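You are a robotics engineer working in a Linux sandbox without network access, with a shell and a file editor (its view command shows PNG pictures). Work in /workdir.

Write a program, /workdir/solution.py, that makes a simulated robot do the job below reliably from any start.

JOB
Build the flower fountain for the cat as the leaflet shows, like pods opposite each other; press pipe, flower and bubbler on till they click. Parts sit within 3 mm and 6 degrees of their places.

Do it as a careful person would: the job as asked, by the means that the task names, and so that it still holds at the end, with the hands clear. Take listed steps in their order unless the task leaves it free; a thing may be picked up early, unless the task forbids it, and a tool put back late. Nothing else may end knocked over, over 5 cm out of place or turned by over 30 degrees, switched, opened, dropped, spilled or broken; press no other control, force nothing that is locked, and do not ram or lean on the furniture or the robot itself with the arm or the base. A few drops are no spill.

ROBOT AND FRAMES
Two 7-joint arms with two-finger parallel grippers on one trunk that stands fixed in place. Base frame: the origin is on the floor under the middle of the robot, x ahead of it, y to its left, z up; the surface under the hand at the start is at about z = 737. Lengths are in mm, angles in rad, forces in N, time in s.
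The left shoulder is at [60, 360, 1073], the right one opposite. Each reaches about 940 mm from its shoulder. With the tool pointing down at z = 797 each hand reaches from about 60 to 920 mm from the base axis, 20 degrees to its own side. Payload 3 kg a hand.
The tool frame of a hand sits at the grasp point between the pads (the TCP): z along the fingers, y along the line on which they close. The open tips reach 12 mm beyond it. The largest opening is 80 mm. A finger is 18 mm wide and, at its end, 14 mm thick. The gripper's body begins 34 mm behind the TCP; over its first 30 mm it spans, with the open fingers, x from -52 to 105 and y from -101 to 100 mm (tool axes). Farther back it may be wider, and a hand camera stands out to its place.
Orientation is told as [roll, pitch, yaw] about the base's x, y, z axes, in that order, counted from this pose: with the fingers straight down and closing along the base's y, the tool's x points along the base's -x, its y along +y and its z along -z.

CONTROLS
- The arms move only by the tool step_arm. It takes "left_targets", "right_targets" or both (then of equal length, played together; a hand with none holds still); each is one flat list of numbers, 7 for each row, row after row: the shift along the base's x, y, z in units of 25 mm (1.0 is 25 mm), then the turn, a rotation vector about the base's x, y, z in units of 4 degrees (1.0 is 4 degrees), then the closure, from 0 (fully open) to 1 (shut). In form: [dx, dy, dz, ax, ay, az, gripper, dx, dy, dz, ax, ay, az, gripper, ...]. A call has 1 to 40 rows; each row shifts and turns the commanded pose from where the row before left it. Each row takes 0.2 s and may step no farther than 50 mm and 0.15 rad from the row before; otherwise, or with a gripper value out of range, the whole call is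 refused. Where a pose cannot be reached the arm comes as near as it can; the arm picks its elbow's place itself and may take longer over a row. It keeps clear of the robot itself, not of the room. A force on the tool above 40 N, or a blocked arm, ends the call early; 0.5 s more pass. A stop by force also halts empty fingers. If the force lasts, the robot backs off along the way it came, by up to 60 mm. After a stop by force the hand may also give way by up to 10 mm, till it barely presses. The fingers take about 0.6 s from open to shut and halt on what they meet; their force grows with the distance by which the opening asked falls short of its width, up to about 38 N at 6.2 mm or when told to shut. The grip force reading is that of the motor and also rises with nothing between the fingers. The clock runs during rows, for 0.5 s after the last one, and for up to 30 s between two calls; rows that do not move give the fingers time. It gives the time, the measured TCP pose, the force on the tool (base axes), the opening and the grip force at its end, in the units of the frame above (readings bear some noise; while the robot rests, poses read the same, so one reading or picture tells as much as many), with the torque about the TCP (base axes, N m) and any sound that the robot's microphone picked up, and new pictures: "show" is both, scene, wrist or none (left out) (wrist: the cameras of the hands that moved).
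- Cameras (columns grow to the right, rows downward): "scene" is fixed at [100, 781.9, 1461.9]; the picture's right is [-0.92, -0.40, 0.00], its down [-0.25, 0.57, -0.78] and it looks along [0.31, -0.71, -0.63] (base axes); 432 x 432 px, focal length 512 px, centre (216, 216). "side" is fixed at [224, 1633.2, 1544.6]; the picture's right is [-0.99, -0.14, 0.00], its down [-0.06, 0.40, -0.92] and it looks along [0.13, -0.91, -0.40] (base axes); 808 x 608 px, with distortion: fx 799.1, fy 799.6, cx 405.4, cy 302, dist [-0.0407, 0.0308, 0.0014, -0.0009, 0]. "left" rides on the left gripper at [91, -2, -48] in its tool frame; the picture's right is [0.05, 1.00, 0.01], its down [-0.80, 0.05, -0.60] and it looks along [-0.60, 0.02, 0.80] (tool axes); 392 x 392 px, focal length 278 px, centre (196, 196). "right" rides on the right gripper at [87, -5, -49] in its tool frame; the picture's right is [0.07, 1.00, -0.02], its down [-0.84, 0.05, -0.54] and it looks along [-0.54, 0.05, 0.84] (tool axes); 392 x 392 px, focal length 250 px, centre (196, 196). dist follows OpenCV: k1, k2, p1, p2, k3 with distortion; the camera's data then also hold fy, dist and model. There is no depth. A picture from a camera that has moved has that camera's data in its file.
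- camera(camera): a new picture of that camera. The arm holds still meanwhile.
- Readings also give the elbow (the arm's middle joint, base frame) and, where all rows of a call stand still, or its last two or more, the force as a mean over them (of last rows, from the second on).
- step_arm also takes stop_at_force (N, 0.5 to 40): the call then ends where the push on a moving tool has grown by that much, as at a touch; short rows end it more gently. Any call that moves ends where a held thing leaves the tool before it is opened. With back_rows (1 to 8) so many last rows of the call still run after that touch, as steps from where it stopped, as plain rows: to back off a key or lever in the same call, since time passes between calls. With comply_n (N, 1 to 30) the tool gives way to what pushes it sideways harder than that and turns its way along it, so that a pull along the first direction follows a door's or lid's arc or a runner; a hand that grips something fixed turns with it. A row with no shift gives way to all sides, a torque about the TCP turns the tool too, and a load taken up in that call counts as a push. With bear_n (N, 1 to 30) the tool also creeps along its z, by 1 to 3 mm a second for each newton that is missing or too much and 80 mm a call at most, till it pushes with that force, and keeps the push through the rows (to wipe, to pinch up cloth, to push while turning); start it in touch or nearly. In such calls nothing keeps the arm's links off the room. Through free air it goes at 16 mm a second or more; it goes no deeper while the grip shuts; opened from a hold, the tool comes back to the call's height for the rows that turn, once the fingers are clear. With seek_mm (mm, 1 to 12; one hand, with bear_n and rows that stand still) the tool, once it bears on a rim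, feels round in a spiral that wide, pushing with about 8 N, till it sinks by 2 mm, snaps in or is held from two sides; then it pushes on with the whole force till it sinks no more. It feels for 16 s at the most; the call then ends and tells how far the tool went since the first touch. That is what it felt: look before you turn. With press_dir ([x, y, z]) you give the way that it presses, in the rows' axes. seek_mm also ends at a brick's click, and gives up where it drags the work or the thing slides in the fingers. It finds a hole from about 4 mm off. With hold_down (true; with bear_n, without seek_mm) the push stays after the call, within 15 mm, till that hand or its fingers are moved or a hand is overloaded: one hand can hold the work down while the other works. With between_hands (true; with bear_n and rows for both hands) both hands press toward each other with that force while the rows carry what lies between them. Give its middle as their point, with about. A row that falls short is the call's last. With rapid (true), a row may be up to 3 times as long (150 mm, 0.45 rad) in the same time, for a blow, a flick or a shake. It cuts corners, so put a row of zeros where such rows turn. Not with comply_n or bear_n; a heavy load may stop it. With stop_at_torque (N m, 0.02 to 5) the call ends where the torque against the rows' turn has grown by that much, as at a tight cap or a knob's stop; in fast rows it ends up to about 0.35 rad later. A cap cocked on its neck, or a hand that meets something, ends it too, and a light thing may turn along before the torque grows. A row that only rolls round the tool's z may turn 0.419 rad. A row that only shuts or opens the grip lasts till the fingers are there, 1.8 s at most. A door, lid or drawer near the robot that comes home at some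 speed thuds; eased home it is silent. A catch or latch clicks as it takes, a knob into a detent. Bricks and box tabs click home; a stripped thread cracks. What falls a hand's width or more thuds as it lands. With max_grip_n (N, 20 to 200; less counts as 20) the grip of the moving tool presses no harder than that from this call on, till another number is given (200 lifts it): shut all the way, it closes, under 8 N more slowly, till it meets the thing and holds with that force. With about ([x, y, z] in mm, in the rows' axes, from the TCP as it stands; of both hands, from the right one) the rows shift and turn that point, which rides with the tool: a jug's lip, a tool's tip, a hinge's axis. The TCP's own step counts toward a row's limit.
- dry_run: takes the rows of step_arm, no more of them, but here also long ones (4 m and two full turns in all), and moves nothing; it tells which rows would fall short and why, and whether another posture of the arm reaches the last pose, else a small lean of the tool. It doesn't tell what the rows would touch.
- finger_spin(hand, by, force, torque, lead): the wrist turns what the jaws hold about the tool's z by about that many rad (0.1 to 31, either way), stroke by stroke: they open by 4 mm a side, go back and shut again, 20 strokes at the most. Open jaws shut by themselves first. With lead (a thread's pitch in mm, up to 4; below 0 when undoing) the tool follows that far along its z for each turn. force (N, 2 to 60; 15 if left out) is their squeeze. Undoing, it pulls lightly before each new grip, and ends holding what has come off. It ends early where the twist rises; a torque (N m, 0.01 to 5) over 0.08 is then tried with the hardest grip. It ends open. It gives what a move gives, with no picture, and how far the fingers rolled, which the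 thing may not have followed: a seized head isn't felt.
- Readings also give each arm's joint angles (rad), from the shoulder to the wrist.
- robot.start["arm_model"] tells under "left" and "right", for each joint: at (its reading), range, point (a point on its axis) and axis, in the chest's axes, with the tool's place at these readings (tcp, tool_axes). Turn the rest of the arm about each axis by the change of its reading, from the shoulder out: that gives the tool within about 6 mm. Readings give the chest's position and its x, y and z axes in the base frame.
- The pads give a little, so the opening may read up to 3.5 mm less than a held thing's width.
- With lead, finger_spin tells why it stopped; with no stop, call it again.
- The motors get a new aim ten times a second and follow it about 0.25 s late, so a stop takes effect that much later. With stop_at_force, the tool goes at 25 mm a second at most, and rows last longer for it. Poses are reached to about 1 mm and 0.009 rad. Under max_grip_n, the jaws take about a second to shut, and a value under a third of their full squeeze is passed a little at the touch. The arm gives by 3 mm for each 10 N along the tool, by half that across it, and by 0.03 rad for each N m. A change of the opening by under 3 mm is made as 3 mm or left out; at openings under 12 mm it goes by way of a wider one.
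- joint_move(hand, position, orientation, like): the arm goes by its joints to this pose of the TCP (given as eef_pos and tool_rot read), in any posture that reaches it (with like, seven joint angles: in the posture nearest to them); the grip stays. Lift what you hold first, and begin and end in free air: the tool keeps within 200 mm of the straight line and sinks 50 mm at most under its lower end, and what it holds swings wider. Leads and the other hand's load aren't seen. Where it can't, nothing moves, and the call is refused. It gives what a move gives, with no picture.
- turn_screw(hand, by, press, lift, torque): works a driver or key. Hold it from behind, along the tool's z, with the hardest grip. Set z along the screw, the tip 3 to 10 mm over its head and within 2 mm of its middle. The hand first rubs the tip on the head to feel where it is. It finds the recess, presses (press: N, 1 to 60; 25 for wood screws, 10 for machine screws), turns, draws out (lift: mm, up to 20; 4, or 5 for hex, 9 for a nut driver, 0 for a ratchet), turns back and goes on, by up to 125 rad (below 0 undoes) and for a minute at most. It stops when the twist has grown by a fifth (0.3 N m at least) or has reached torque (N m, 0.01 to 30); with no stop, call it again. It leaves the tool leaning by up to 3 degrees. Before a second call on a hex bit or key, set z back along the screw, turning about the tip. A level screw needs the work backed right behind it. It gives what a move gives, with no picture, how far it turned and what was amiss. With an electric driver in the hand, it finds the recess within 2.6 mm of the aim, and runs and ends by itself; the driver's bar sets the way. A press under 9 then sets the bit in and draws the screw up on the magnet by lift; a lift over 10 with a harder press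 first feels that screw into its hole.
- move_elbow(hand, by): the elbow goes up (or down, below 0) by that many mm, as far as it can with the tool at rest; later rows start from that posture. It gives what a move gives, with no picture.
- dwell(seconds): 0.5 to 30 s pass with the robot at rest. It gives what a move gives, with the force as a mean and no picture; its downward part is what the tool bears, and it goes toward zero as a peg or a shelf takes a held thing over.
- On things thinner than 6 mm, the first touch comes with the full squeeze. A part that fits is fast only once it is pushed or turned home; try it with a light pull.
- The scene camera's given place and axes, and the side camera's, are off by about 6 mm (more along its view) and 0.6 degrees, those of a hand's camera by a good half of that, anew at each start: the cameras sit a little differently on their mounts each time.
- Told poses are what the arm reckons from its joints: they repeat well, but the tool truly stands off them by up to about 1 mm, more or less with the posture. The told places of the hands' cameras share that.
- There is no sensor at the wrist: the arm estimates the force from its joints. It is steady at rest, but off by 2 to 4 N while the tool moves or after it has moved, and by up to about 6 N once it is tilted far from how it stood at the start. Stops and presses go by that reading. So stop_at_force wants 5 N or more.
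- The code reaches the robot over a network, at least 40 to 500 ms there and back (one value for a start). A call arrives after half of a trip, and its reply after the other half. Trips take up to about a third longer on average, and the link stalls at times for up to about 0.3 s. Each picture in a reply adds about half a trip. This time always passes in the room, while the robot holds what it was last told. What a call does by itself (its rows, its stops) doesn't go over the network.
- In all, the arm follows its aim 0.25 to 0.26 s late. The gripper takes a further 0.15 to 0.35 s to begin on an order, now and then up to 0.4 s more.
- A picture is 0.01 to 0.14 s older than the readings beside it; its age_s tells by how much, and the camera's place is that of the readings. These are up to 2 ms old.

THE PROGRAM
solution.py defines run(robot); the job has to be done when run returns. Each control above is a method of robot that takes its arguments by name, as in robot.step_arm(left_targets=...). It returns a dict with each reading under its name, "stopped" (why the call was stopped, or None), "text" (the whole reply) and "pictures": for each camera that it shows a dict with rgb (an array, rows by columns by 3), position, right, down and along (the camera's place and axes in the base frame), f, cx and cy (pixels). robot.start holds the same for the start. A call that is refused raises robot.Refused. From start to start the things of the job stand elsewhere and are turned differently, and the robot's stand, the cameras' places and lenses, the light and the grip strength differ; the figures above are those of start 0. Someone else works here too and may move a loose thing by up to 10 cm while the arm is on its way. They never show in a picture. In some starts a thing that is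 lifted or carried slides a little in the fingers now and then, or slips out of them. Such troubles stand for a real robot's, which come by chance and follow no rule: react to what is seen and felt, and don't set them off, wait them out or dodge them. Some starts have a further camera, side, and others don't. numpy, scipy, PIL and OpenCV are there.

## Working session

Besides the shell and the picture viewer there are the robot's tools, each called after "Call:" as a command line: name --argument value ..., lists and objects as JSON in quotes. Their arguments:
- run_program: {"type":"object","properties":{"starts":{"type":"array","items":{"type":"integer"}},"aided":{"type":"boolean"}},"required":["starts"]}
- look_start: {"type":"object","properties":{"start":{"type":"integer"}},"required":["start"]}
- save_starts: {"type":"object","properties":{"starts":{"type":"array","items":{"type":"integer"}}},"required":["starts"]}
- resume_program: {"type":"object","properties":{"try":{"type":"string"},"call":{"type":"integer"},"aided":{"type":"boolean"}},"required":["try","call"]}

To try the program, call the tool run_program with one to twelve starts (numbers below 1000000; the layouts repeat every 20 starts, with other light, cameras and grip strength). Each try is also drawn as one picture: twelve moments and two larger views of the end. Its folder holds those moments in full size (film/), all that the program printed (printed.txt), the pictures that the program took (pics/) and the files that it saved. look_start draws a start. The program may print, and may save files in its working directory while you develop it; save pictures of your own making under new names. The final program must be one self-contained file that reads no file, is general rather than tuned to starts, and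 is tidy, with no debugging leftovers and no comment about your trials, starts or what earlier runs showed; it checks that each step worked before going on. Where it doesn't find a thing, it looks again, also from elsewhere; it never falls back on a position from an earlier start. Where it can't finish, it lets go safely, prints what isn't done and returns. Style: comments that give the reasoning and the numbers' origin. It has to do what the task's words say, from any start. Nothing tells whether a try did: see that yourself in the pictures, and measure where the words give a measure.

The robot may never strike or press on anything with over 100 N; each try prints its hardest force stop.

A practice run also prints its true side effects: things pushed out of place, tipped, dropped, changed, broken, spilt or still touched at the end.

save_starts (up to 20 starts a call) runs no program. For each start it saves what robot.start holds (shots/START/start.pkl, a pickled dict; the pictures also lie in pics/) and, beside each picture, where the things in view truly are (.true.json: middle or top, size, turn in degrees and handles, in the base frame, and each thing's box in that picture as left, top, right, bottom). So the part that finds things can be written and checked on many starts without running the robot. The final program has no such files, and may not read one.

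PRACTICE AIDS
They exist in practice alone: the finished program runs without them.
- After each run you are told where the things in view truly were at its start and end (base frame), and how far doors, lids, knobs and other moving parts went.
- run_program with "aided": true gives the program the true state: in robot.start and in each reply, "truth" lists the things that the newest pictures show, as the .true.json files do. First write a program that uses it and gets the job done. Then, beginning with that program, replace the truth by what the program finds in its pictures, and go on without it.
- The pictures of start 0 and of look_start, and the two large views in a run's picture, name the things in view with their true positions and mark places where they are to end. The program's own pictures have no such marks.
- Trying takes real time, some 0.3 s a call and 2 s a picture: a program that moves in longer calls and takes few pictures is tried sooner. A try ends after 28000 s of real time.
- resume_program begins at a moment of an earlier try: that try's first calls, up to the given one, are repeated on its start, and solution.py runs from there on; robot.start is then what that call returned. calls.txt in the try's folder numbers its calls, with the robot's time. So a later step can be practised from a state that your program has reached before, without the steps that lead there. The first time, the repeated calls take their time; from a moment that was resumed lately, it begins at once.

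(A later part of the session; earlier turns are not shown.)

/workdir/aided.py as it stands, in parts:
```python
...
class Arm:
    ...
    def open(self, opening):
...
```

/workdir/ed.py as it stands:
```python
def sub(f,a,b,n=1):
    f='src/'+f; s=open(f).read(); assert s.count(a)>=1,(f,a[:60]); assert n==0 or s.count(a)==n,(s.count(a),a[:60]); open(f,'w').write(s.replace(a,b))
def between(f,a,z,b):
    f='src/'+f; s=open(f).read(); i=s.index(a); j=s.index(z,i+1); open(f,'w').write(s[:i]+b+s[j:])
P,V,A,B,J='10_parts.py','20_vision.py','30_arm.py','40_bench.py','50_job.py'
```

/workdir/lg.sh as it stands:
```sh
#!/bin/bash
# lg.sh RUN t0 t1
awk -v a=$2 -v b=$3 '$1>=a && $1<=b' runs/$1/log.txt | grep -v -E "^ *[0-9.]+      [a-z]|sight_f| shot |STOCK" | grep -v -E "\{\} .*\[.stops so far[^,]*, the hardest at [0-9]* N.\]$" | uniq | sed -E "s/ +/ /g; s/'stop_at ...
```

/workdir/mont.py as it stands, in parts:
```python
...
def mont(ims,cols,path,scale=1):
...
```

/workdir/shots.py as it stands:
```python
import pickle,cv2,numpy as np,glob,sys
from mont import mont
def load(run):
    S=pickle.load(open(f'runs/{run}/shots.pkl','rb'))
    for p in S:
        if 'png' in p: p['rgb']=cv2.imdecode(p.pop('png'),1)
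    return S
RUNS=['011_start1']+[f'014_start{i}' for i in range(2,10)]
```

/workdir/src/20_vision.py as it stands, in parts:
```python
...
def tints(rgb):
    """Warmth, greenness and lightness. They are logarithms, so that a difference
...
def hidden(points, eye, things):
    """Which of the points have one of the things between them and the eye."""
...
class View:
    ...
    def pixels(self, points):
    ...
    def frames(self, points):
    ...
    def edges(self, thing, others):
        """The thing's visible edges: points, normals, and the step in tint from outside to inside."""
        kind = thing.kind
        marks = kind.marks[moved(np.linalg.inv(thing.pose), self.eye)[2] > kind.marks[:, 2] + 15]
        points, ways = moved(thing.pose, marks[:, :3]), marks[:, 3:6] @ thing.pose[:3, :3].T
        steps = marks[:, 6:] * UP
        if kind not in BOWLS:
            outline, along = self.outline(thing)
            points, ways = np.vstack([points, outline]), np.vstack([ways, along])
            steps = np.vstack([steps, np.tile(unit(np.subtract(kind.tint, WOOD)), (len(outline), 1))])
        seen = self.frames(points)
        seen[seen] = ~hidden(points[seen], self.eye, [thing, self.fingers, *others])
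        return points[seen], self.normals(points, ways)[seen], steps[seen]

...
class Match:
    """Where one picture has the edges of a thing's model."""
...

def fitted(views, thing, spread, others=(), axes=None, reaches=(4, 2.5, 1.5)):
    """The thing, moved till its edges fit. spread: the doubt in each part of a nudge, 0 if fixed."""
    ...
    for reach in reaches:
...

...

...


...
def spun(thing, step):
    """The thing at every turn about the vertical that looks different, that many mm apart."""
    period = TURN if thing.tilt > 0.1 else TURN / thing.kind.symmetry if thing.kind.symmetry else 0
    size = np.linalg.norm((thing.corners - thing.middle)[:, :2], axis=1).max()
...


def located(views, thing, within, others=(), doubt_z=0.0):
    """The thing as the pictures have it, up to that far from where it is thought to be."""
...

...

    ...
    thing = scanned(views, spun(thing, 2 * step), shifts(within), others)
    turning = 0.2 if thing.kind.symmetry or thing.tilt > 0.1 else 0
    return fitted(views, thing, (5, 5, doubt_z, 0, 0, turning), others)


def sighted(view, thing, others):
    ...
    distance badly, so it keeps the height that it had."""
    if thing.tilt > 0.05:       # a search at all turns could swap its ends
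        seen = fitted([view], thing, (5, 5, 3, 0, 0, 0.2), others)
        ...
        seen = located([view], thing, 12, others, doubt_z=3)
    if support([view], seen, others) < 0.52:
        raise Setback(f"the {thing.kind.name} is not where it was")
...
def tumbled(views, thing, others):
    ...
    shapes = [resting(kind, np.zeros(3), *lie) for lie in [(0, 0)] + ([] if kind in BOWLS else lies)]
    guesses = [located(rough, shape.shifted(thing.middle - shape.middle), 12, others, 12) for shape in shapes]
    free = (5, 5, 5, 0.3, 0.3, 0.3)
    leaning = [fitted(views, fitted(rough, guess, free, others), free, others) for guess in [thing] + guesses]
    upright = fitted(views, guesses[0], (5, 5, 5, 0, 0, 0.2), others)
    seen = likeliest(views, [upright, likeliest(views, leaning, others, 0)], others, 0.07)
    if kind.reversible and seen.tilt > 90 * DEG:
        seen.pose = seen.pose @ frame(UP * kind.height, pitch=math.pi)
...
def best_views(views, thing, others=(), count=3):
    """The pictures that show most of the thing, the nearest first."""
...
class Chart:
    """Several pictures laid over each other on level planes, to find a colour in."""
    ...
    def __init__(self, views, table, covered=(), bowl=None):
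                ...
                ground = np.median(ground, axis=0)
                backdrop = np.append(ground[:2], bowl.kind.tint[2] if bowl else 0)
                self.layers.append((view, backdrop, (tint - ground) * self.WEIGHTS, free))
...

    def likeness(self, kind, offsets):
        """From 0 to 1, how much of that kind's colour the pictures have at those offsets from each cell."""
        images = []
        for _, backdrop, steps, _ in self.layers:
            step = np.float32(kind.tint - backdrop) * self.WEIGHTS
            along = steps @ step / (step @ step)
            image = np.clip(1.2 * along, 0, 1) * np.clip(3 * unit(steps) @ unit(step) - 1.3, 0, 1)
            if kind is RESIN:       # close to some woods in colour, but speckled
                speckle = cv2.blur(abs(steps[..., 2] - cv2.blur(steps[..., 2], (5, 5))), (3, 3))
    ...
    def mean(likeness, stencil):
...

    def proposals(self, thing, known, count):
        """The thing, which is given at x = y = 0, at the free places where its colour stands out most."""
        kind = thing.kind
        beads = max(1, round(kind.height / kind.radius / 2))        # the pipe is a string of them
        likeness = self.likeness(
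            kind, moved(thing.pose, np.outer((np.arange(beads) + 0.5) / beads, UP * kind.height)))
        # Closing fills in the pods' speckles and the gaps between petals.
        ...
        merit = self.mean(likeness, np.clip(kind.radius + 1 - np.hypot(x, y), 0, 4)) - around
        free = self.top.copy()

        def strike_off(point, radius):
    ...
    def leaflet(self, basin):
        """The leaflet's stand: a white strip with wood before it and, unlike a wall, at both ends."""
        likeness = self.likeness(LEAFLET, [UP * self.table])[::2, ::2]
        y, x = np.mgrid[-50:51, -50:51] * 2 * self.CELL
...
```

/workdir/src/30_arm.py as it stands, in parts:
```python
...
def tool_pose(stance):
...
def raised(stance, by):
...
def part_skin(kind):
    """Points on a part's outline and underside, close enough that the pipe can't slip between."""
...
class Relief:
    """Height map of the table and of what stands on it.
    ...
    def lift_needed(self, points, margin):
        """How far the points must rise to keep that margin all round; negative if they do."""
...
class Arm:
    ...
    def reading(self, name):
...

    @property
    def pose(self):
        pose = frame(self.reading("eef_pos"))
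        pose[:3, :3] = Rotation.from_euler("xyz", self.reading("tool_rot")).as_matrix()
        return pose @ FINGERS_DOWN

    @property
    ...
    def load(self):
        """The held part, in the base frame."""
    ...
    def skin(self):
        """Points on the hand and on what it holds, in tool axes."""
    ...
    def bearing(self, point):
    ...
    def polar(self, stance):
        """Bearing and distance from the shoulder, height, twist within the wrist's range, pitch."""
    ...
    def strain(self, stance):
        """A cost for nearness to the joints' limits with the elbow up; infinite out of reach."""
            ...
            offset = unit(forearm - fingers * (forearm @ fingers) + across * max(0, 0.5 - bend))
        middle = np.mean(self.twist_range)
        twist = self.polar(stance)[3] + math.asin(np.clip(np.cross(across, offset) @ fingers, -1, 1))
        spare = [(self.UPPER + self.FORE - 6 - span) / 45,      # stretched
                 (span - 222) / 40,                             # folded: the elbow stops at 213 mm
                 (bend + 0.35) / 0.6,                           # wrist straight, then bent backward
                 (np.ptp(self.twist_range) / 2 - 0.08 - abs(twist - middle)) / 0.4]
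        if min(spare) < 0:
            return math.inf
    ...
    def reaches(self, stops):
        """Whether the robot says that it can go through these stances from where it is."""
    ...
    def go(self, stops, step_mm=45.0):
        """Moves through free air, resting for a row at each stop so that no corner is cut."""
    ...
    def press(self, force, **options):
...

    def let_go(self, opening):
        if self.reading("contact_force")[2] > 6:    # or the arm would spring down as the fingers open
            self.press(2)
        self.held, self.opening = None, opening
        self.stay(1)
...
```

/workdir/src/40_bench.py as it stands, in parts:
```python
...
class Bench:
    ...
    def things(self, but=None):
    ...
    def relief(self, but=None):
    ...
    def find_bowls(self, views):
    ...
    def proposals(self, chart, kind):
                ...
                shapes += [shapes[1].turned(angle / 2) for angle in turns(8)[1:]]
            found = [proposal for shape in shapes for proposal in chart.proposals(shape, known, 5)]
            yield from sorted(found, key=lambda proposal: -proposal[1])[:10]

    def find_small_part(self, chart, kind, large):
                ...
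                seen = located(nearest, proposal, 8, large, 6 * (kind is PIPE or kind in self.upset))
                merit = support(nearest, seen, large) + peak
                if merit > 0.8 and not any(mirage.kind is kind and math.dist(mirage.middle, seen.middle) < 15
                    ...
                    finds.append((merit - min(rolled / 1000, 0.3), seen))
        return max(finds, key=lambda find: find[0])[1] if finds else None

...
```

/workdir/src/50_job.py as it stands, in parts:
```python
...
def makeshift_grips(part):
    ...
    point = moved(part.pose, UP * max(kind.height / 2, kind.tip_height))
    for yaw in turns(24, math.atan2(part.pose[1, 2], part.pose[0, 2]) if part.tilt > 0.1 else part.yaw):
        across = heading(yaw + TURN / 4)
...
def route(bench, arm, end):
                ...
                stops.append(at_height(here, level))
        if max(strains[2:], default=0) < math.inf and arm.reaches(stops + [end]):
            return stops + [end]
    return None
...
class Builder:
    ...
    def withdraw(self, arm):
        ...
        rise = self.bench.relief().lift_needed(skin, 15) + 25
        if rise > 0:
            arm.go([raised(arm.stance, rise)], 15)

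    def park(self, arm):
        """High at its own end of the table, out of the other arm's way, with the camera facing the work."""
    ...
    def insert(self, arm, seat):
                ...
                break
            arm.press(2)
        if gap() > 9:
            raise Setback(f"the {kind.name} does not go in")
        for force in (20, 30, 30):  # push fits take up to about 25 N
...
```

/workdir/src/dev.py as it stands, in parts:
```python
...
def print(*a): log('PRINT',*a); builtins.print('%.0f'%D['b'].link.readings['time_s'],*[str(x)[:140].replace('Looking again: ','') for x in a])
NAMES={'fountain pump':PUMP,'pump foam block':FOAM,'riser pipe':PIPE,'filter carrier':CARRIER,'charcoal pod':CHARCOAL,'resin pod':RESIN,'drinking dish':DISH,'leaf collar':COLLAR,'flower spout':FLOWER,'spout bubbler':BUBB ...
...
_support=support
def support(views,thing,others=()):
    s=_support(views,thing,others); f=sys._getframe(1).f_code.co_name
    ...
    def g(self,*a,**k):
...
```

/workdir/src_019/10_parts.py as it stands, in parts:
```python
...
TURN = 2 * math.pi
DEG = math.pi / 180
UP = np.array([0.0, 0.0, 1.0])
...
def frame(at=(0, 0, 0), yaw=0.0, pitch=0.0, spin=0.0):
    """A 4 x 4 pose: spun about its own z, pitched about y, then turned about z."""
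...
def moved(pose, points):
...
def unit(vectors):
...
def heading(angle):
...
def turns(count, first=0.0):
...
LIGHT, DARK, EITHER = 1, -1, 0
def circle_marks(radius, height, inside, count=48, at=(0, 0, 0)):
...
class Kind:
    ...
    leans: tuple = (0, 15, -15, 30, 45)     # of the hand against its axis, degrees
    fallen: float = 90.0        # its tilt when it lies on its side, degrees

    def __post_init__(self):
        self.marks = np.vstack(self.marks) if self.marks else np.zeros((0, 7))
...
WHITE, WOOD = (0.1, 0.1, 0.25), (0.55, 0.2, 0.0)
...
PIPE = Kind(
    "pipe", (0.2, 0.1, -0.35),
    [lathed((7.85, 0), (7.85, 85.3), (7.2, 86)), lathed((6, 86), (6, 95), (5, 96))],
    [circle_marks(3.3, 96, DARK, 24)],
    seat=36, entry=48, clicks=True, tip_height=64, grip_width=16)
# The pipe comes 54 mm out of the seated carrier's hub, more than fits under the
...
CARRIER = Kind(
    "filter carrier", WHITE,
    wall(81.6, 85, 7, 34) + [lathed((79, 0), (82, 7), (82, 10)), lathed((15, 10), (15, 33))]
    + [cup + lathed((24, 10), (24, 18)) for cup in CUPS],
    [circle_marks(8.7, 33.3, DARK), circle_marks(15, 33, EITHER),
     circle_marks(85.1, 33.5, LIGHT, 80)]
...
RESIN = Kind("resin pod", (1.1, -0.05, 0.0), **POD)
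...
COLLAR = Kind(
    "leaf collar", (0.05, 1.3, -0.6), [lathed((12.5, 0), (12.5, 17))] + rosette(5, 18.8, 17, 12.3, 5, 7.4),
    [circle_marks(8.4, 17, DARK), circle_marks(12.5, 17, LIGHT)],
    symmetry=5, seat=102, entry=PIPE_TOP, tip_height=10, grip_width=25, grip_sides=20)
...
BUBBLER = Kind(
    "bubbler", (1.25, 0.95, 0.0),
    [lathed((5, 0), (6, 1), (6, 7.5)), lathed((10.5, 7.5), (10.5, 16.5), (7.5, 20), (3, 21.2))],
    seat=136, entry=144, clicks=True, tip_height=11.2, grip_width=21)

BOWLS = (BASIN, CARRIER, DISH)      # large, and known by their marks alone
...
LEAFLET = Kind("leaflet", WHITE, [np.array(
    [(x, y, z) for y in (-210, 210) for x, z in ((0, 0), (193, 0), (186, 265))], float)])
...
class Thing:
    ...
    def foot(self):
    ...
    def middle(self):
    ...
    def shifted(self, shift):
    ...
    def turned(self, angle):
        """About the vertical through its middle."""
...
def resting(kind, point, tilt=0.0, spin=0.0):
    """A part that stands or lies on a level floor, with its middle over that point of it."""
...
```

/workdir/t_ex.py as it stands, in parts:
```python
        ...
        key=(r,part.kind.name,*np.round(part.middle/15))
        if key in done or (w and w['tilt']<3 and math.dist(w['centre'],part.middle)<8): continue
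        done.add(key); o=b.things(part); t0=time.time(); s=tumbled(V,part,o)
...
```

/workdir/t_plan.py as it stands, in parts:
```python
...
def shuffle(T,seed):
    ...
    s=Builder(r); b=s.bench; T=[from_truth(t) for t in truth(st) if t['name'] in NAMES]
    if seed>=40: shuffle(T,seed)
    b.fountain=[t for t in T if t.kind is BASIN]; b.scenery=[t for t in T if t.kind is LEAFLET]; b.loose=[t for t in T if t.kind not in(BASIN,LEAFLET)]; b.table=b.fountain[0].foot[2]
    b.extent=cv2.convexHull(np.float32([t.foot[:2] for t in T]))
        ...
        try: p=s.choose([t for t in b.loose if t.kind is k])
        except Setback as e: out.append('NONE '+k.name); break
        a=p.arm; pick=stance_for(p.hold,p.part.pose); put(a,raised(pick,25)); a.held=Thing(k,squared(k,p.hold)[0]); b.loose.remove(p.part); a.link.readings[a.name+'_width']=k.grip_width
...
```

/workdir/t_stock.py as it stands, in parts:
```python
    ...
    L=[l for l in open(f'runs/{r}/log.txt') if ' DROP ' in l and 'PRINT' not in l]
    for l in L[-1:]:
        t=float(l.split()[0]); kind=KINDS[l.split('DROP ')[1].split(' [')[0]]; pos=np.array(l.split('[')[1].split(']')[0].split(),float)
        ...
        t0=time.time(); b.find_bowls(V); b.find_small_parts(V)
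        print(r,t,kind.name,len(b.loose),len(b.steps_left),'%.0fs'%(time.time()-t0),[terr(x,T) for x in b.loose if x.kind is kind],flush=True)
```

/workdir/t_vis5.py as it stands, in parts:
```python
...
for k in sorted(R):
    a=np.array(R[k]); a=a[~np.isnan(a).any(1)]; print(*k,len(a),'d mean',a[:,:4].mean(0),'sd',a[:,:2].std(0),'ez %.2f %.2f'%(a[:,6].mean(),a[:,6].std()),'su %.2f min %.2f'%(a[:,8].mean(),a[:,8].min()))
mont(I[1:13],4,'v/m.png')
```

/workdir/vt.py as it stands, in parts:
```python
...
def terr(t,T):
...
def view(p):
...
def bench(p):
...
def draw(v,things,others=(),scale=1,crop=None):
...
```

View /workdir/v/m.png

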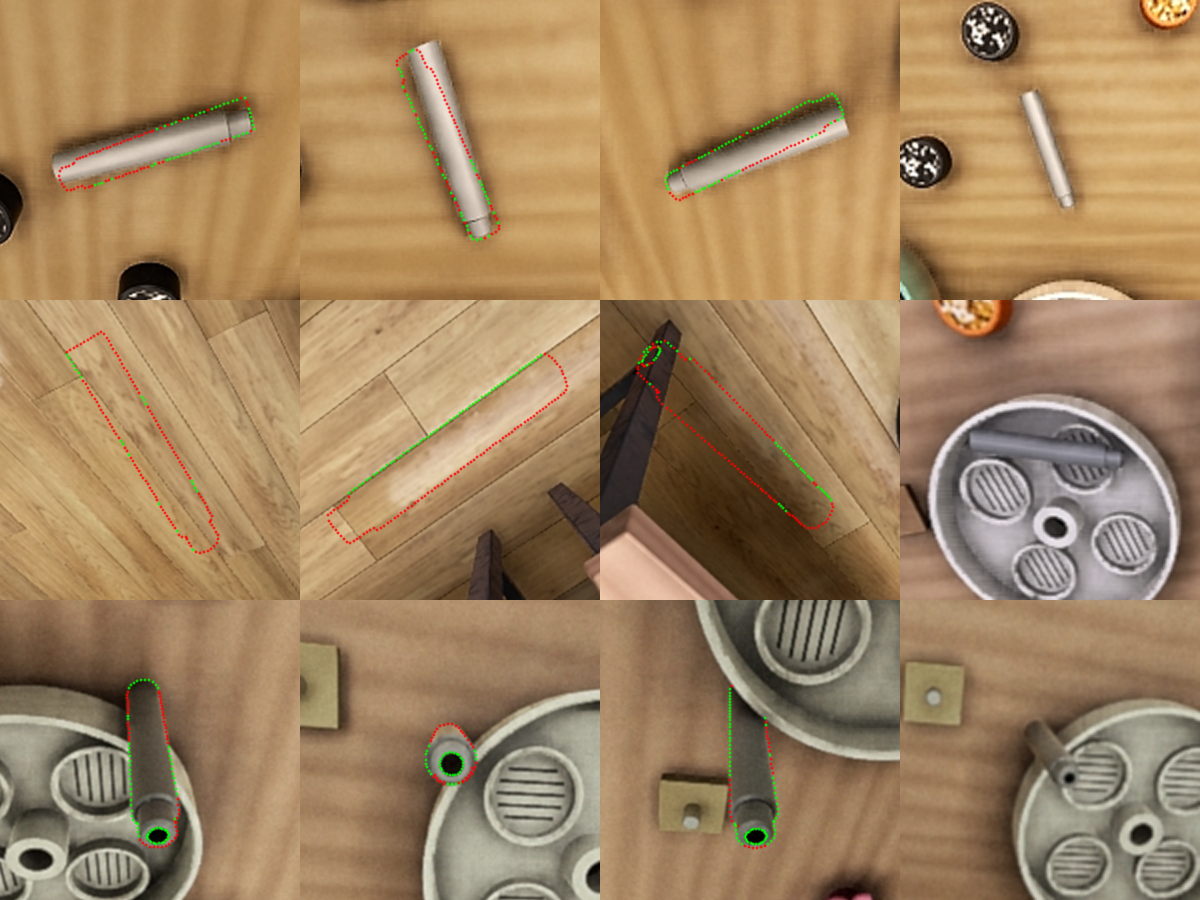

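```bash
cd /workdir && cat > a.py <<'EOF'
from vt import *
for r in ['021_start149','021_start146','021_start144','020_start112','020_start141','020_start114','018_start112','018_start119','018_start116','018_start120']:
    S=load(r); out=[]
    for p in S:
        W=[w for w in p['truth'] if w['name']=='riser pipe' and w['tilt']>45]
        if W and p['tag']=='survey':
            w=W[0]; v=view(p); c=np.array(w['centre'])
            if v.frames(c[None])[0] and not hidden(c[None],v.eye,[v.fingers])[0]:
                q=v.pixels(c); T=tints(v.rgb); y,x=np.mgrid[:392,:392]; d=np.hypot(x-q[0],y-q[1]); a=T[d<4].mean(0); g=np.median(T[(T[...,0]>0.28)],0); out.append([a[0],a[1],a[2]-g[2],g[0],g[1]])
    np.set_printoptions(precision=2)
    if out: print(r,len(out),np.median(out,0),np.min(out,0)[2].round(2),np.max(out,0)[2].round(2),w['centre'])
class R: pass
r=R(); r.start=pickle.load(open('shots/8/start.pkl','rb')); s=Builder(r); a=s.arms[1]; print(np.degrees(a.twist_range))
for z in (769,800,850,890,930,970): print(z,a.strain([673.8,-38.4,z,-106.3*DEG,45*DEG]),end='; ')
p=[p for p in load('021_start148') if p['t']<1428][-1]; b=bench(p); part=[t for t in b.loose if t.kind is COLLAR][0]; b.loose.remove(part)
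st=np.array([673.8,-38.4,794.5,-106.3*DEG,45*DEG]); a.link.readings.update(right_eef_pos=st[:3],right_tool_rot=[0,st[4],st[3]],right_width=23.4); a.held=Thing(COLLAR,np.linalg.inv(tool_pose(raised(st,-25)))@part.pose)
print(st[2]+b.relief().lift_needed(moved(a.pose,a.skin()),15)+12)
EOF
python a.py
```

```text
021_start149 32 [0.18 0.01 0.21 0.65 0.17] -0.2 0.39 [605.0, 126.0, 739.0]
021_start146 60 [-0.04 -0.06 -0.04  0.38 -0.03] -0.18 0.06 [616.0, 0.0, 758.0]
021_start144 3 [0.06 0.09 0.05 0.59 0.45] -0.04 0.08 [584.0, -447.0, 745.0]
020_start112 29 [ 0.04  0.03 -0.19  0.52  0.19] -0.51 0.09 [613.0, 135.0, 757.0]
018_start112 3 [ 0.1  -0.01  0.08  0.56  0.19] -0.02 0.11 [590.0, -10.0, 751.0]
[-119.  209.]
769 0.28054320641760144; 800 0.17643410099823434; 850 0.04868718346152415; 890 0.0020244717876637714; 930 0.0; 970 0.0019734804437477643; 872.5022315332571
```

```bash
cd /workdir && sed -i '2,11d' a.py && cat >> a.py <<'EOF'
Arm.reaches=lambda s,x:True
print(np.degrees(a.polar(st)[3]))
for tw in (-137,-136,-135,-134,-130): print(tw,a.strain([673.8,-38.4,800,a.bearing(st)+tw*DEG,45*DEG]),end='; ')
EOF
python a.py; grep -a "shot" runs/021_start148/log.txt | tail -2
```

```text
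[-119.  209.]
769 0.28054320641760144; 800 0.17643410099823434; 850 0.04868718346152415; 890 0.0020244717876637714; 930 0.0; 970 0.0019734804437477643; 872.5022315332571
-133.94841652419
-137 inf; -136 inf; -135 inf; -134 0.17855588482362328; -130 0.052173467318877814; 1420.7   shot 201 pick_up right [661.1 -82.9 814. ] [-106.1   31.6]
1423.7   shot 202 pick_up right [675.9 -37.3 787.6] [-107.3   44.9]
```

```bash
cd /workdir && cat > e.py <<'EOF'
from ed import *
sub(A,'''        middle = np.mean(self.twist_range)
        twist = self.polar(stance)[3] + math.asin(np.clip(np.cross(across, offset) @ fingers, -1, 1))
''','''        turn = self.polar(stance)[3] - np.mean(self.twist_range)
        twist = turn + math.asin(np.clip(np.cross(across, offset) @ fingers, -1, 1))
''')
sub(A,'''                 (np.ptp(self.twist_range) / 2 - 0.08 - abs(twist - middle)) / 0.4]
''','''                 (np.ptp(self.twist_range) / 2 - 0.08 - abs(twist)) / 0.4,
                 (3.05 - abs(turn)) / 0.15]                     # where polar() changes sides
''')
sub(J,'''        if max(strains[2:], default=0) < math.inf and arm.reaches(stops + [end]):
''','''        # The arm may start at the edge of its range, but is not to come back to it.
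        if math.inf not in itertools.dropwhile(math.isinf, strains) and arm.reaches(stops + [end]):
''')
# the pipe gleams when it lies
sub(P,'''    fallen: float = 90.0        # its tilt when it lies on its side, degrees
''','''    fallen: float = 90.0        # its tilt when it lies on its side, degrees
    gleam: float = 0.0          # how much lighter it is then, facing the lamps
''')
sub(P,"    seat=36, entry=48, clicks=True, tip_height=64, grip_width=16)","    seat=36, entry=48, clicks=True, tip_height=64, grip_width=16, gleam=0.35)")
sub(P,'''    @property
    def corners(self):''','''    @property
    def tint(self):
        return self.kind.tint + UP * self.kind.gleam * math.sin(self.tilt)

    @property
    def corners(self):''')
sub(V,"np.tile(unit(np.subtract(kind.tint, WOOD)), (len(outline), 1))","np.tile(unit(thing.tint - WOOD), (len(outline), 1))")
sub(V,'''    def likeness(self, kind, offsets):
        """From 0 to 1, how much of that kind's colour''','''    def likeness(self, thing, offsets):
        """From 0 to 1, how much of the thing's colour''')
sub(V,"np.float32(kind.tint - backdrop)","np.float32(thing.tint - backdrop)")
sub(V,"            if kind is RESIN:       # close","            if thing.kind is RESIN:     # close")
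sub(V,"            kind, moved(thing.pose, np.outer(","            thing, moved(thing.pose, np.outer(")
sub(V,"self.likeness(LEAFLET, [UP * self.table])","self.likeness(Thing(LEAFLET, frame()), [UP * self.table])")
# marks on the underside
sub(V,'''        marks = kind.marks[moved(np.linalg.inv(thing.pose), self.eye)[2] > kind.marks[:, 2] + 15]
''','''        over = moved(np.linalg.inv(thing.pose), self.eye)[2] - kind.marks[:, 2]
        marks = kind.marks[np.where(kind.marks[:, 2] > 0, over, -over) > 15]      # at 0: on its underside
''')
sub(P,'''(7.5, 20), (3, 21.2))],
''','''(7.5, 20), (3, 21.2))],
    [circle_marks(5.7, 0, EITHER, 32)],
''')
between(V,"def support(views","def fitted(",'''def edge_grades(views, thing, others):
    """From 0 to 1 for each point on the thing's visible edges, whether the pictures show it."""
    matches = [Match(view, thing, others, 1.5) for view in views]
    return np.hstack([[]] + [m.grades / (1 + (m.offsets / 1.3) ** 4) for m in matches])


def support(views, thing, others=()):
    """The share of the thing's edges that the pictures show; 0 if too little of it is in view."""
    grades = edge_grades(views, thing, others)
    return float(grades.sum() / max(len(grades), 20))


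def likeliest(views, guesses, others, margin):
    """The guess with the most edges shown, less those missing. A later one must lead by the margin."""
    grades = [edge_grades(views, guess, others) for guess in guesses]
    most = max(20, *map(len, grades))
    return guesses[np.argmax([(g - 0.4).sum() / most - margin * rank for rank, g in enumerate(grades)])]


''')
# proposals near where it fell come first; a rejected find only counts for less
sub(V,'''    def proposals(self, thing, known, count):
        """The thing, which is given at x = y = 0, at the free places where its colour stands out most."""
''','''    def proposals(self, thing, known, count, near=None):
        """The thing, which is given at x = y = 0, at the free places where its colour stands out most."""
''')
sub(V,'''        free = self.top.copy()
''','''        if near is not None:
            merit -= np.minimum(np.hypot(self.XS - near[0], self.YS[:, None] - near[1]) / 1500, 0.25)
        free = self.top.copy()
''')
sub(B,"            found = [proposal for shape in shapes for proposal in chart.proposals(shape, known, 5)]\n","            found = [proposal for shape in shapes for proposal in chart.proposals(shape, known, 5, self.upset[kind])]\n")
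between(B,"                merit = support(nearest, seen, large) + peak","        return max(finds",'''                refuted = sum(mirage.kind is kind and math.dist(mirage.middle, seen.middle) < 20
                              for mirage in self.mirages)
                merit = support(nearest, seen, large) + peak - 0.3 * refuted
                if merit > 0.75:
                    finds.append((merit, seen))
''')
sub(A,'''    def let_go(self, opening):
        if self.reading("contact_force")[2] > 6:    # or the arm would spring down as the fingers open
            self.press(2)
''','''    def ease(self):
        """Ends a push, which else lasts and makes the arm spring down when it is freed."""
        if self.reading("contact_force")[2] > 6:
            self.press(2)

    def let_go(self, opening):
        self.ease()
''')
sub(J,'''                break
            arm.press(2)
''','''                break
            arm.ease()
''')
sub(J,'''        if rise > 0:
            arm.go(''','''        if rise > 0:
            if arm.held:
                arm.ease()
            arm.go(''')
s=open('t_plan.py').read()
s=s.replace("    if seed>=40: shuffle(T,seed)\n","""    if seed>=1000:
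        rng=np.random.default_rng(seed); M=frame((*rng.uniform(-25,25,2),0)); hull=cv2.convexHull(np.float32([t.foot[:2] for t in T]))
        for i in rng.permutation(len(T))[:3]:
            t=T[i]; rel=Relief([x for x in T if x is not t],t.foot[2])
            for _ in range(30*(t.kind not in(LEAFLET,PIPE))):
                c=t.shifted(rng.uniform(55,100)*heading(rng.uniform(0,7))).turned(rng.uniform(-.5,.5))
                if rel.lift_needed(moved(c.pose,part_skin(c.kind)*[1,1,0]),15)<1: t.pose=c.pose; break
        for t in T: t.pose=M@t.pose
    elif seed>=40: shuffle(T,seed)
""").replace("out.append('NONE '+k.name)","out.append('NONE '+k.name+str([t.foot[:2].round().tolist() for t in b.loose if t.kind is k]))")
open('t_plan.py','w').write(s)
EOF
python e.py; (nohup nice python t_plan.py $(seq 1000 1199) > v/p1.txt 2>&1 &) ; python t_stock.py 021_start146 021_start149 020_start112 018_start116 018_start120;  python t_ex.py 021_start144 021_start149 | cut -c1-110
```

```text
021_start146 639.1 pipe 9 10 18s []
021_start149 828.7 pipe 10 10 26s ['pipe err [ 2.2  1.8 -6.7] dyaw 0.0 tilt 90/101']
020_start112 817.7 pipe 9 10 18s []
018_start116 974.9 charcoal pod 6 6 6s ['charcoal err [-0.2  0.4  2.6] dyaw 0.0 tilt 0/0']
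018_start120 1149.3 charcoal pod 6 6 6s ['charcoal err [  1.5   1.9 -14.3] dyaw -0.0 tilt 0/39']
144 381 start err 3 0.81 pipe err [-0.3  0.7  0.2] dyaw -0.0 tilt 90/90 35s
144 1368 start err 999 0.81 bubbler at [475.9 184.  733.9] yaw -1 tilt 0 3s
144 1460 start err 999 0.79 bubbler at [480.4  -1.  757.9] yaw 157 tilt 178 3s
149 219 start err 2 0.90 pump err [ 0.  -0.9  0. ] dyaw 0.1 tilt 90/90 61s
149 903 start err 5 0.60 pipe err [0.7 0.4 0.9] dyaw -0.0 tilt 102/101 27s
149 991 start err 36 0.80 pipe err [ 1.  -0.5  0. ] dyaw 0.0 tilt 90/90 23s
149 1102 start err 1 0.84 pipe err [ 0.9 -0.4  0.2] dyaw 0.0 tilt 90/90 24s
149 1151 start err 917 0.25 pipe err [-297.  -870.2   30.9] dyaw 0.0 tilt 156/90 26s
149 1203 start err 398 0.40 pipe err [  38.1 -407.7   -7.4] dyaw 0.0 tilt 91/90 24s
149 1319 start err 51 0.51 pipe err [-17.9  -0.9   3. ] dyaw 0.0 tilt 93/90 22s
149 1371 start err 213 0.29 pipe err [   5.8 -219.2   -5.3] dyaw -0.0 tilt 0/90 23s
149 1413 start err 243 0.36 pipe err [  11.5 -231.3   14.1] dyaw -0.0 tilt 149/90 21s
149 1465 start err 546 0.52 pipe err [372.9 391.4  26.6] dyaw 0.0 tilt 116/90 24s
149 1575 start err 47 0.50 pipe err [-43.2  -2.1   2. ] dyaw -0.0 tilt 93/90 26s
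149 1618 start err 33 0.63 pipe err [-20.2  -0.9  -0. ] dyaw 0.0 tilt 90/90 26s
149 1732 start err 536 0.49 pipe err [359.5 392.7  56.2] dyaw -0.0 tilt 71/90 23s
149 1852 start err 925 0.28 pipe err [-288.2 -869.3   26.1] dyaw 0.0 tilt 162/90 25s
149 1971 start err 528 0.48 pipe err [350.8 386.7  30.8] dyaw -0.0 tilt 0/90 24s
149 2018 start err 357 0.24 pipe err [   9.7 -359.9   -9.7] dyaw 0.0 tilt 176/90 25s
149 2130 start err 54 0.55 pipe err [-36.5  -1.3   0.5] dyaw 0.0 tilt 90/90 22s
```

```bash
cd /workdir && cat > a.py <<'EOF'
from vt import *
I=[]
S=load('021_start144'); t=1376
P=[p for p in S if p['t']<t and p['tag']=='examine'][-3:]; V=[view(p) for p in P]; b=bench(P[0]); part=[x for x in b.loose if x.kind is BUBBLER][0]; o=b.things(part)
for tilt in (0,180):
    sh=resting(BUBBLER,np.array([*part.middle[:2],b.table]),tilt); s=located(V,sh,8,o,3); g=edge_grades(V,s,o); print(tilt,len(g),g.mean())
I+=[draw(v,[s],o,5,300) for v in V]
r='021_start146'; S=load(r); t=639; kind=PIPE
P=[p for p in S if p['t']>t and p['tag']=='survey'][:8]
V=[view(p) for p in P]; b=bench(P[0]); T=[w for p in P for w in p['truth']]; b.upset[kind]=np.array([650,-28,50.]); b.extent=1
b.find_bowls(V); large=b.things(); bowl=[x for x in b.loose if x.kind is CARRIER][0]
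ch=Chart(best_views(V,bowl),b.table,[],bowl); print(len(ch.layers))
sh=resting(PIPE,UP*(bowl.foot[2]+10),90)
lk=ch.likeness(sh,[sh.middle]); c=((bowl.foot[:2]-[200,-850])/2.5).astype(int); I.append(cv2.resize(np.dstack([np.uint8(lk[c[1]-50:c[1]+50,c[0]-50:c[0]+50]*255)]*3),(300,300)))
for a in turns(8):
  for proposal,peak in ch.proposals(sh.turned(a/2),[],2,b.upset[kind]):
    n=best_views(V,proposal,large,2)
    if n and math.dist(proposal.middle,(616,0,758))<40:
        s=located(n,proposal,8,large,6); print('%.2f %.2f'%(peak,support(n,s,large)),proposal.middle,terr(s,T))
mont(I,4,'v/m.png')
EOF
python a.py
```

```text
0 152 0.8077754377041337
180 259 0.7508353799814276
3
0.11 0.47 [587.5  20.  749.7] pipe err [-19.8  10.7 -14.2] dyaw 0.0 tilt 90/93
0.09 0.34 [580.    0.  749.7] pipe err [-30.1  -4.6  -2.4] dyaw -0.0 tilt 90/93
0.17 0.37 [585.    2.5 749.7] pipe err [-22.3  -1.3 -10.1] dyaw 0.0 tilt 90/93
0.14 0.50 [585.  -20.  749.7] pipe err [-20.9 -15.5 -14.5] dyaw -0.0 tilt 90/93
0.15 0.34 [580.   -5.  749.7] pipe err [-31.5  -2.9  -2.1] dyaw -0.0 tilt 90/93
```

View /workdir/v/m.png

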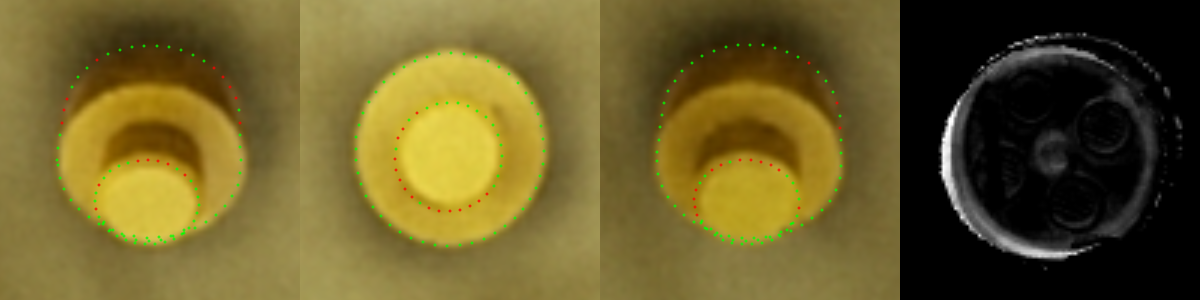

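```bash
cd /workdir && cat > e.py <<'EOF'
from ed import *
sub(P,"    gleam: float = 0.0          # how much lighter it is then, facing the lamps\n","    fallen_tint: tuple = None   # if it is glossy: it then mirrors the lamps, not the table\n")
sub(P,", gleam=0.35)",", fallen_tint=(0.03, 0.06, -0.05))")
sub(P,"        return self.kind.tint + UP * self.kind.gleam * math.sin(self.tilt)\n","        lies = self.kind.fallen_tint and self.tilt > 45 * DEG\n        return np.array(self.kind.fallen_tint if lies else self.kind.tint)\n")
sub(P,"circle_marks(5.7, 0, EITHER, 32)","circle_marks(5.3, 0, EITHER, 32)")
sub(V,"backdrop = np.append(ground[:2], bowl.kind.tint[2] if bowl else 0)","backdrop = bowl.tint if bowl else ground * [1, 1, 0]")
sub(V,'''    upright = fitted(views, guesses[0], (5, 5, 5, 0, 0, 0.2), others)
    seen = likeliest(views, [upright, likeliest(views, leaning, others, 0)], others, 0.07)
''','''    level = [located(views, guess, 2, others, 5) for guess in guesses if math.sin(guess.tilt) < 0.01]
    seen = likeliest(views, [likeliest(views, poses, others, 0) for poses in (level, leaning)], others, 0.07)
''')
s=open('t_stock.py').read().replace("for l in L[-1:]:","for l in (L if len(sys.argv[1])<4 else L[-1:]):").replace("""        print(r,t,kind.name,len(b.loose),len(b.steps_left),'%.0fs'%(time.time()-t0),[terr(x,T) for x in b.loose if x.kind is kind],flush=True)""","""        E=[min([math.dist(w['centre'],x.middle) for w in T if NAMES.get(w['name']) is kind] or [0]) for x in b.loose if x.kind is kind]
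        if len(sys.argv[1])>3 or len(b.loose)<len(b.steps_left) or max(E)>10: print(r,t,kind.name,len(b.loose),len(b.steps_left),'%.0fs'%(time.time()-t0),[terr(x,T) for x in b.loose if x.kind is kind],{(*w['centre'],w['tilt']) for w in T if NAMES.get(w['name']) is kind and w['tilt']>3},flush=True)
        else: print('.',end='',flush=True)""")
open('t_stock.py','w').write(s)
EOF
python e.py; python t_stock.py 021_start146 020_start112;  python t_ex.py 021_start144 | cut -c1-110;  wc -l v/p1.txt; grep -E "NONE|NOROUTE|Error" v/p1.txt | sed -E 's/ .*(NONE)/ \1/; s/ .* ([^ ]*NOROUTE).*/ \1/' | cut -c1-80
```

```text
021_start146 639.1 pipe 9 10 17s [] {(616.0, 0.0, 758.0, 93)}
020_start112 817.7 pipe 10 10 16s ['pipe err [ 7.1 -6.9 11.9] dyaw 0.0 tilt 90/94'] {(607.0, 144.0, 759.0, 94)}
144 381 start err 3 0.81 pipe err [-0.3  0.7  0.2] dyaw 0.0 tilt 90/90 31s
144 1368 start err 999 0.81 bubbler at [475.9 184.  734. ] yaw 0 tilt 0 3s
144 1460 start err 999 0.81 bubbler at [480.5  -0.7 758.2] yaw -38 tilt 180 3s
65 v/p1.txt
1008 fi:r8/43NOROUTE
```

```bash
cd /workdir && sed -i 's/^I+=\[draw(v,\[s\],o,5,300) for v in V\]/I+=[draw(v,[s],o,5,300) for v in V[:2]]; s=tumbled(V,part,o); g=edge_grades(V,s,o); print("tumbled",s.tilt,len(g),g.mean())/' a.py && sed -i 's/^mont(I,4/I.append(draw(ch.views[0],[bowl],(),2,300)); mont(I,4/' a.py && python a.py
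```

```text
0 152 0.8077754377041337
180 260 0.786226900722679
tumbled 0.0 152 0.8081365608265441
3
0.07 0.58 [615.    0.  749.7] pipe err [ 0.6  0.1 -2.4] dyaw -0.0 tilt 90/93
0.07 0.51 [615.  -30.  749.7] pipe err [ -0.6 -24.4  -4.8] dyaw -0.0 tilt 90/93
```

View /workdir/v/m.png

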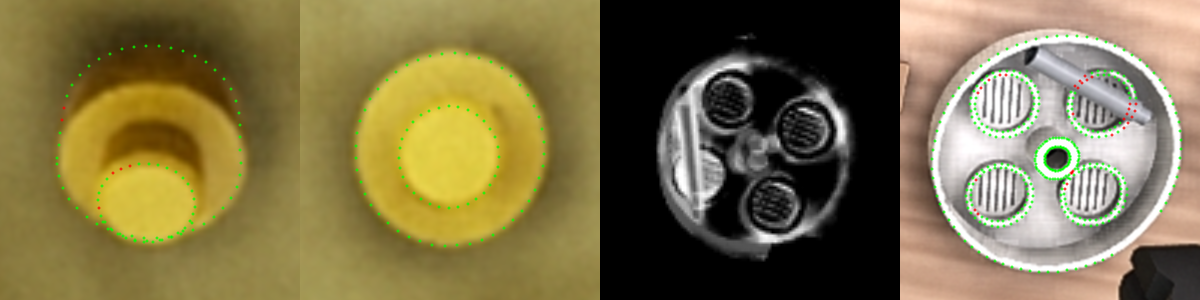

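```bash
cd /workdir && cat > e.py <<'EOF'
from ed import *
sub(V,"merit -= np.minimum(np.hypot(self.XS - near[0], self.YS[:, None] - near[1]) / 1500, 0.25)","merit -= np.hypot(self.XS - near[0], self.YS[:, None] - near[1]) / 1500")
sub(B,"                if merit > 0.75:\n","                if merit > (0.55 if kind in self.upset else 0.8):       # a close look checks the former\n")
sub(P,'''    @property
    def tint(self):''','''    @property
    def level(self):
        return math.sin(self.tilt) < 0.05

    @property
    def tint(self):''')
sub(V,"period = TURN if thing.tilt > 0.1 else TURN / thing.kind.symmetry if thing.kind.symmetry else 0","period = TURN / (thing.kind.symmetry or math.inf) if thing.level else TURN")
sub(V,"turning = 0.2 if thing.kind.symmetry or thing.tilt > 0.1 else 0","turning = 0.2 if thing.kind.symmetry or not thing.level else 0")
between(V,"    if thing.tilt > 0.05:","    if support([view], seen, others) < 0.52",'''    if thing.level:
        seen = located([view], thing, 12, others, doubt_z=3)
    else:       # a search at all turns could swap its ends
        seen = fitted([view], thing, (5, 5, 3, 0, 0, 0.2), others)
''')
between(V,"    guesses = [located(rough, shape","    seen = likeliest(views, [likeliest",'''    shapes = [shape.shifted(thing.middle - shape.middle) for shape in shapes]
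    guesses = [located(views if shape.level else rough, shape, 12, others, 12) for shape in shapes]
    free = (5, 5, 5, 0.3, 0.3, 0.3)
    leaning = [fitted(views, fitted(rough, guess, free, others), free, others) for guess in [thing] + guesses]
    level = [guess for guess in guesses if guess.level]
''')
sub(J,"turns(24, math.atan2(part.pose[1, 2], part.pose[0, 2]) if part.tilt > 0.1 else part.yaw)","turns(24, part.yaw if part.level else math.atan2(part.pose[1, 2], part.pose[0, 2]))")
s=open('t_ex.py').read().replace("if key in done or","if key in done or (w and math.dist(w['centre'],part.middle)>45) or"); open('t_ex.py','w').write(s)
EOF
python e.py; python t_stock.py 021_start146;  python t_ex.py 021_start144 020_start114 020_start118 020_start117 021_start145| cut -c1-100
```

```text
021_start146 639.1 pipe 10 10 18s ['pipe err [ 41.6 -69.2 -12.6] dyaw -0.0 tilt 90/93'] {(616.0, 0.0, 758.0, 93)}
144 381 start err 3 0.81 pipe err [-0.3  0.7  0.2] dyaw 0.0 tilt 90/90 34s
144 1368 start err 999 0.79 bubbler at [475.8 184.  758. ] yaw 180 tilt 180 3s
144 1460 start err 999 0.80 bubbler at [480.5  -0.7 758.3] yaw 180 tilt 180 3s
114 458 start err 3 0.86 foam blo err [-0.5  0.  -0.3] dyaw 0.4 tilt 21/21 12s
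114 1460 start err 1 0.88 flower err [0.3 0.6 0.4] dyaw 0.4 tilt 180/180 25s
118 1314 start err 999 0.88 flower at [632.8  15.  771.5] yaw 135 tilt 180 25s
118 1419 start err 999 0.89 flower at [645.8   4.6 771.5] yaw 173 tilt 180 26s
117 495 start err 3 0.79 foam blo err [0.6 0.2 1.8] dyaw 1.1 tilt 89/90 10s
117 559 start err 6 0.96 foam blo err [0.2 0.2 0. ] dyaw -0.0 tilt 0/180 14s
117 758 start err 44 0.26 filter c err [  7.4  14.1 -48.6] dyaw -21.9 tilt 0/25 3s
117 830 start err 0 0.89 filter c err [-0.1 -0.   0.1] dyaw -0.1 tilt 26/25 3s
117 978 start err 999 0.90 charcoal pod at [532.8 159.  746.6] yaw 0 tilt 0 2s
117 1000 start err 999 0.89 charcoal pod at [ 484.2 -209.2  746.1] yaw 0 tilt 0 3s
117 1817 start err 2 0.74 resin po err [0.4 1.9 0.1] dyaw 0.0 tilt 0/180 2s
117 2380 start err 999 0.74 bubbler at [508.   34.7 747.3] yaw -34 tilt 31 2s
117 2444 start err 999 0.85 bubbler at [417.5   4.8 756.1] yaw -170 tilt 86 2s
117 2493 start err 999 0.92 bubbler at [422.5  31.3 746.8] yaw 0 tilt 0 2s
145 314 start err 2 0.74 foam blo err [ 0.5 -0.6  0.6] dyaw -0.1 tilt 88/90 8s
145 478 start err 999 0.95 foam block at [528.1 119.9 741.9] yaw -90 tilt 0 24s
145 899 start err 2 0.91 filter c err [0.2 0.4 0.2] dyaw 0.3 tilt 5/5 3s
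145 1727 start err 999 0.87 flower at [616.4 -17.7 764.6] yaw 166 tilt 180 17s
145 1850 start err 1 0.87 flower err [-0.   0.   0.6] dyaw -0.4 tilt 180/180 20s
145 1933 start err 1 0.73 flower err [ 0.4 -0.4  0.5] dyaw -2.8 tilt 99/99 45s
145 2036 start err 9 0.84 flower err [-0.   0.4 -0.3] dyaw 0.5 tilt 0/0 44s
```

```bash
cd /workdir && ./lg.sh 021_start147 1041 1450 | grep -v "SUP pick\|sighted\|DRY" | cut -c1-130 | head -24; echo; ./lg.sh 021_start149 219 340 | grep -v "SUP pick\|sighted\|DRY" | cut -c1-130 | head
```

```text
1041.3 left {} [464.0, 106.8, 845.3]  w 52.5 ['heard: thud']
1041.3 DROP resin pod [464.2 106.9 91.1] fountain [512.1 117.2]
1041.3 PRINT Looking again: DROP resin po z91.
1112.9 SUP examine 0.95 charcoal pod err [ 0.1 0.5 -0.2] dyaw -0.0 tilt 0/0
1134.2 SUP examine 0.75 resin pod err [-1. -0.4 0. ] dyaw 0.0 tilt 0/0
1182.0 SUP examine 0.96 charcoal pod err [ 0. 0.5 -0.3] dyaw -0.0 tilt 0/0
1203.2 SUP examine 0.79 resin pod err [-1. -0.2 0.5] dyaw -0.0 tilt 0/0
1203.2 PLAN resin pod right cost 0.1 [384. 266.8 731.5] [-174. -0.]
1224.1 PRINT Looking again: the right arm finds no way.
1305.0 SUP examine 0.98 charcoal pod err [0.8 0.2 0.1] dyaw -0.0 tilt 0/0
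1326.4 SUP examine 0.78 resin pod err [-0.8 -0.2 -0.2] dyaw 0.0 tilt 0/0
1376.9 SUP examine 0.98 charcoal pod err [ 0.9 0.3 -0.1] dyaw 0.0 tilt 0/0
1398.3 SUP examine 0.76 resin pod err [-0.8 -0.1 0.1] dyaw 0.0 tilt 0/0
1398.3 PLAN resin pod left cost 0.8 [384.2 266.9 731.1] [-166.1 -0. ]
1424.7 left {feel} [385.0, 267.0, 754.6]  w 53.5 
1426.7 left {'max_grip_n': 200} [384.9, 267.0, 754.7]  w 38.9 
1428.1 SEAT [464.6 107.2 786.1] home z 809.5
1432.5 SUP check_hold 0.89 resin pod err [-1.2 -0.8 -0.6] dyaw 0.0 tilt 0/0
1432.5 SUP check_hold 0.87 resin pod err [-1.3 -0.8 -0.6] dyaw 0.0 tilt 0/0
1432.5 SUP check_hold 0.97 resin pod err [-0.7 -0.6 -0.5] dyaw 0.0 tilt 1/0
1432.5 SUP insert 0.87 filter carrier err [-0.5 -0.2 0.8] dyaw -0.5 tilt 0/0
1439.8 left {feel} [466.1, 106.8, 824.0]  w 38.6 
1444.0 left {feel} [465.3, 106.8, 809.7]  w 38.6 ['touch']

 229.1 SUP examine 0.90 pump err [ 0. -0.9 0. ] dyaw 0.1 tilt 90/90
 229.1 PLAN pump left cost 19.0 RELAY [587.3 -34.3 748. ] [ 15.1 -20. ]
 284.4 left {feel} [558.5, -30.7, 755.5]  w 64.0 
 286.6 left {'max_grip_n': 200} [558.6, -30.6, 755.0]  w 26.6 
 300.7 left {feel} [605.1, 121.5, 777.0]  w 26.3 ['touch']
 300.7 PRINT Looking again: the table is not free for the pump.
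 319.1 left {feel} [475.0, -210.9, 777.1]  w 25.9 ['touch']
 319.1 PRINT Looking again: the table is not free for the pump.
 338.5 left {feel} [693.7, 214.3, 776.3]  w 8.9 ['touch']
 338.5 PRINT Looking again: the pump slipped out of the fingers.
```

```bash
cd /workdir && grep -c DRY runs/017*/log.txt runs/019*/log.txt | sed 's/runs.//; s/.log.txt//' | tr '\n' ' '; echo; grep -h DRY runs/01[79]*/log.txt | sed -E 's/.*DRY ([a-z]+) hand.*\(row [0-9]+: ([^;(]*).*/\1 \2/' | sort | uniq -c | sort -rn | head; echo; grep -h DRY runs/02[01]*/log.txt | sed -E 's/.*DRY ([a-z]+) hand[^(]*\(row [0-9]+: ([^;(]*).*/\1 \2/' | sort | uniq -c | sort -rn | head -8; awk '$1>=1198 && $1<=1225' runs/021_start147/log.txt | grep -E "shot|DRY" | cut -c1-250 | head -7;  wc -l v/p1.txt; grep -E "NONE|NOROUTE|Error" v/p1.txt | sed -E 's/ .*(NONE)/ \1/; s/ .* ([^ ]*NOROUTE).*/ \1/' | cut -c1-80
```

```text
017_start100:0 017_start101:0 017_start103:0 017_start104:0 017_start105:0 017_start106:35 017_start107:0 017_start109:0 017_start110:0 017_start111:0 019_start122:0 019_start125:0 019_start128:0 019_start132:0 019_start133:0 019_start134:0 019_start135:0 019_start136:0 019_start137:10 019_start138:0 019_start139:0 
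     45 right the arm would meet the other arm

    230 right the arm would meet the other arm
     25 right joint 1 at its end 
     20 right the arm would meet the robot's body
1198.8   shot 150 examine left [438.  251.  845.1] [-16.   17.2]
1203.2   shot 151 examine left [381.  257.3 841.1] [70.  0.]
1211.7   DRY right hand would fall short: row 7 (row 7: the arm would meet the other arm; short by 105.0 mm and 0.0 rad; no clear posture reaches the last pose from here; it does with the tool turned by [0.244, 0.
1211.7   DRY right hand would fall short: row 7, 8, 9 (row 7: the arm would meet the other arm; short by 19.0 mm and 0.052 rad; no clear posture reaches the last pose from here; it does with the tool turned by [0.
1211.7   DRY right hand would fall short: row 9 (row 9: the arm would meet the other arm; short by 107.0 mm and 0.0 rad; no clear posture reaches the last pose from here; it does with the tool turned by [0.244, 0.
1211.7   DRY right hand would fall short: row 7, 8 (row 7: the arm would meet the other arm; short by 129.0 mm and 0.0 rad; no clear posture reaches the last pose from here; it does with the tool turned by [0.244,
1211.7   DRY right hand would fall short: row 7, 8, 9 (row 7: the arm would meet the other arm; short by 23.0 mm and 0.0 rad; no clear posture reaches the last pose from here; it does with the tool turned by [0.24
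85 v/p1.txt
1008 fi:r8/43NOROUTE
1079 fi:l7/43NOROUTE
```

```bash
cd /workdir && grep -m1 -B4 DRY runs/019_start137/log.txt | cut -c1-170; grep -m1 -B3 DRY runs/017_start106/log.txt | cut -c1-170; ls runs/019_start137; t=$(grep -m1 DRY runs/019_start137/log.txt | awk '{print $1}'); grep -m2 -B1 "$t" runs/019_start137/calls.txt | cut -c1-200
```

```text
 441.8     SUP confirm 0.91 filter carrier err [-0.2  0.1  0.7] dyaw 0.1 tilt 0/0
 441.8 PLAN charcoal pod right cost 0.1  [352.5 256.4 742.8] [120.  -0.]
 457.3   shot 65 try_step right [625.2  79.4 900.8] [95.3 17.1]
 457.3     SUP sight_fountain 0.92 filter carrier err [-0.1 -0.4 -0.2] dyaw 0.2 tilt 0/0
 457.3   DRY right hand would fall short: row 4 (row 4: the arm would meet the other arm; short by 72.0 mm and 0.0 rad; another posture of the arm reaches the last pose)
 122.3 PLAN pump right cost 0.1  [316.  266.6 748.7] [148.1  -0. ]
 137.3   shot 22 try_step right [506.4  82.6 857.1] [136.6  17.5]
 137.3     SUP sight_fountain 0.95 basin err [-0.5 -0.  -0.3] dyaw -0.5 tilt 0/0
 137.3   DRY right hand would fall short: row 3, 4 (row 3: the arm would meet the other arm; short by 52.0 mm and 0.017 rad; no clear posture reaches the last pose from h
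calls.txt
film
film.png
log.txt
pics
printed.txt
shots.pkl
solution.py
287 451.1 s dry_run
288 457.3 s step_arm
```

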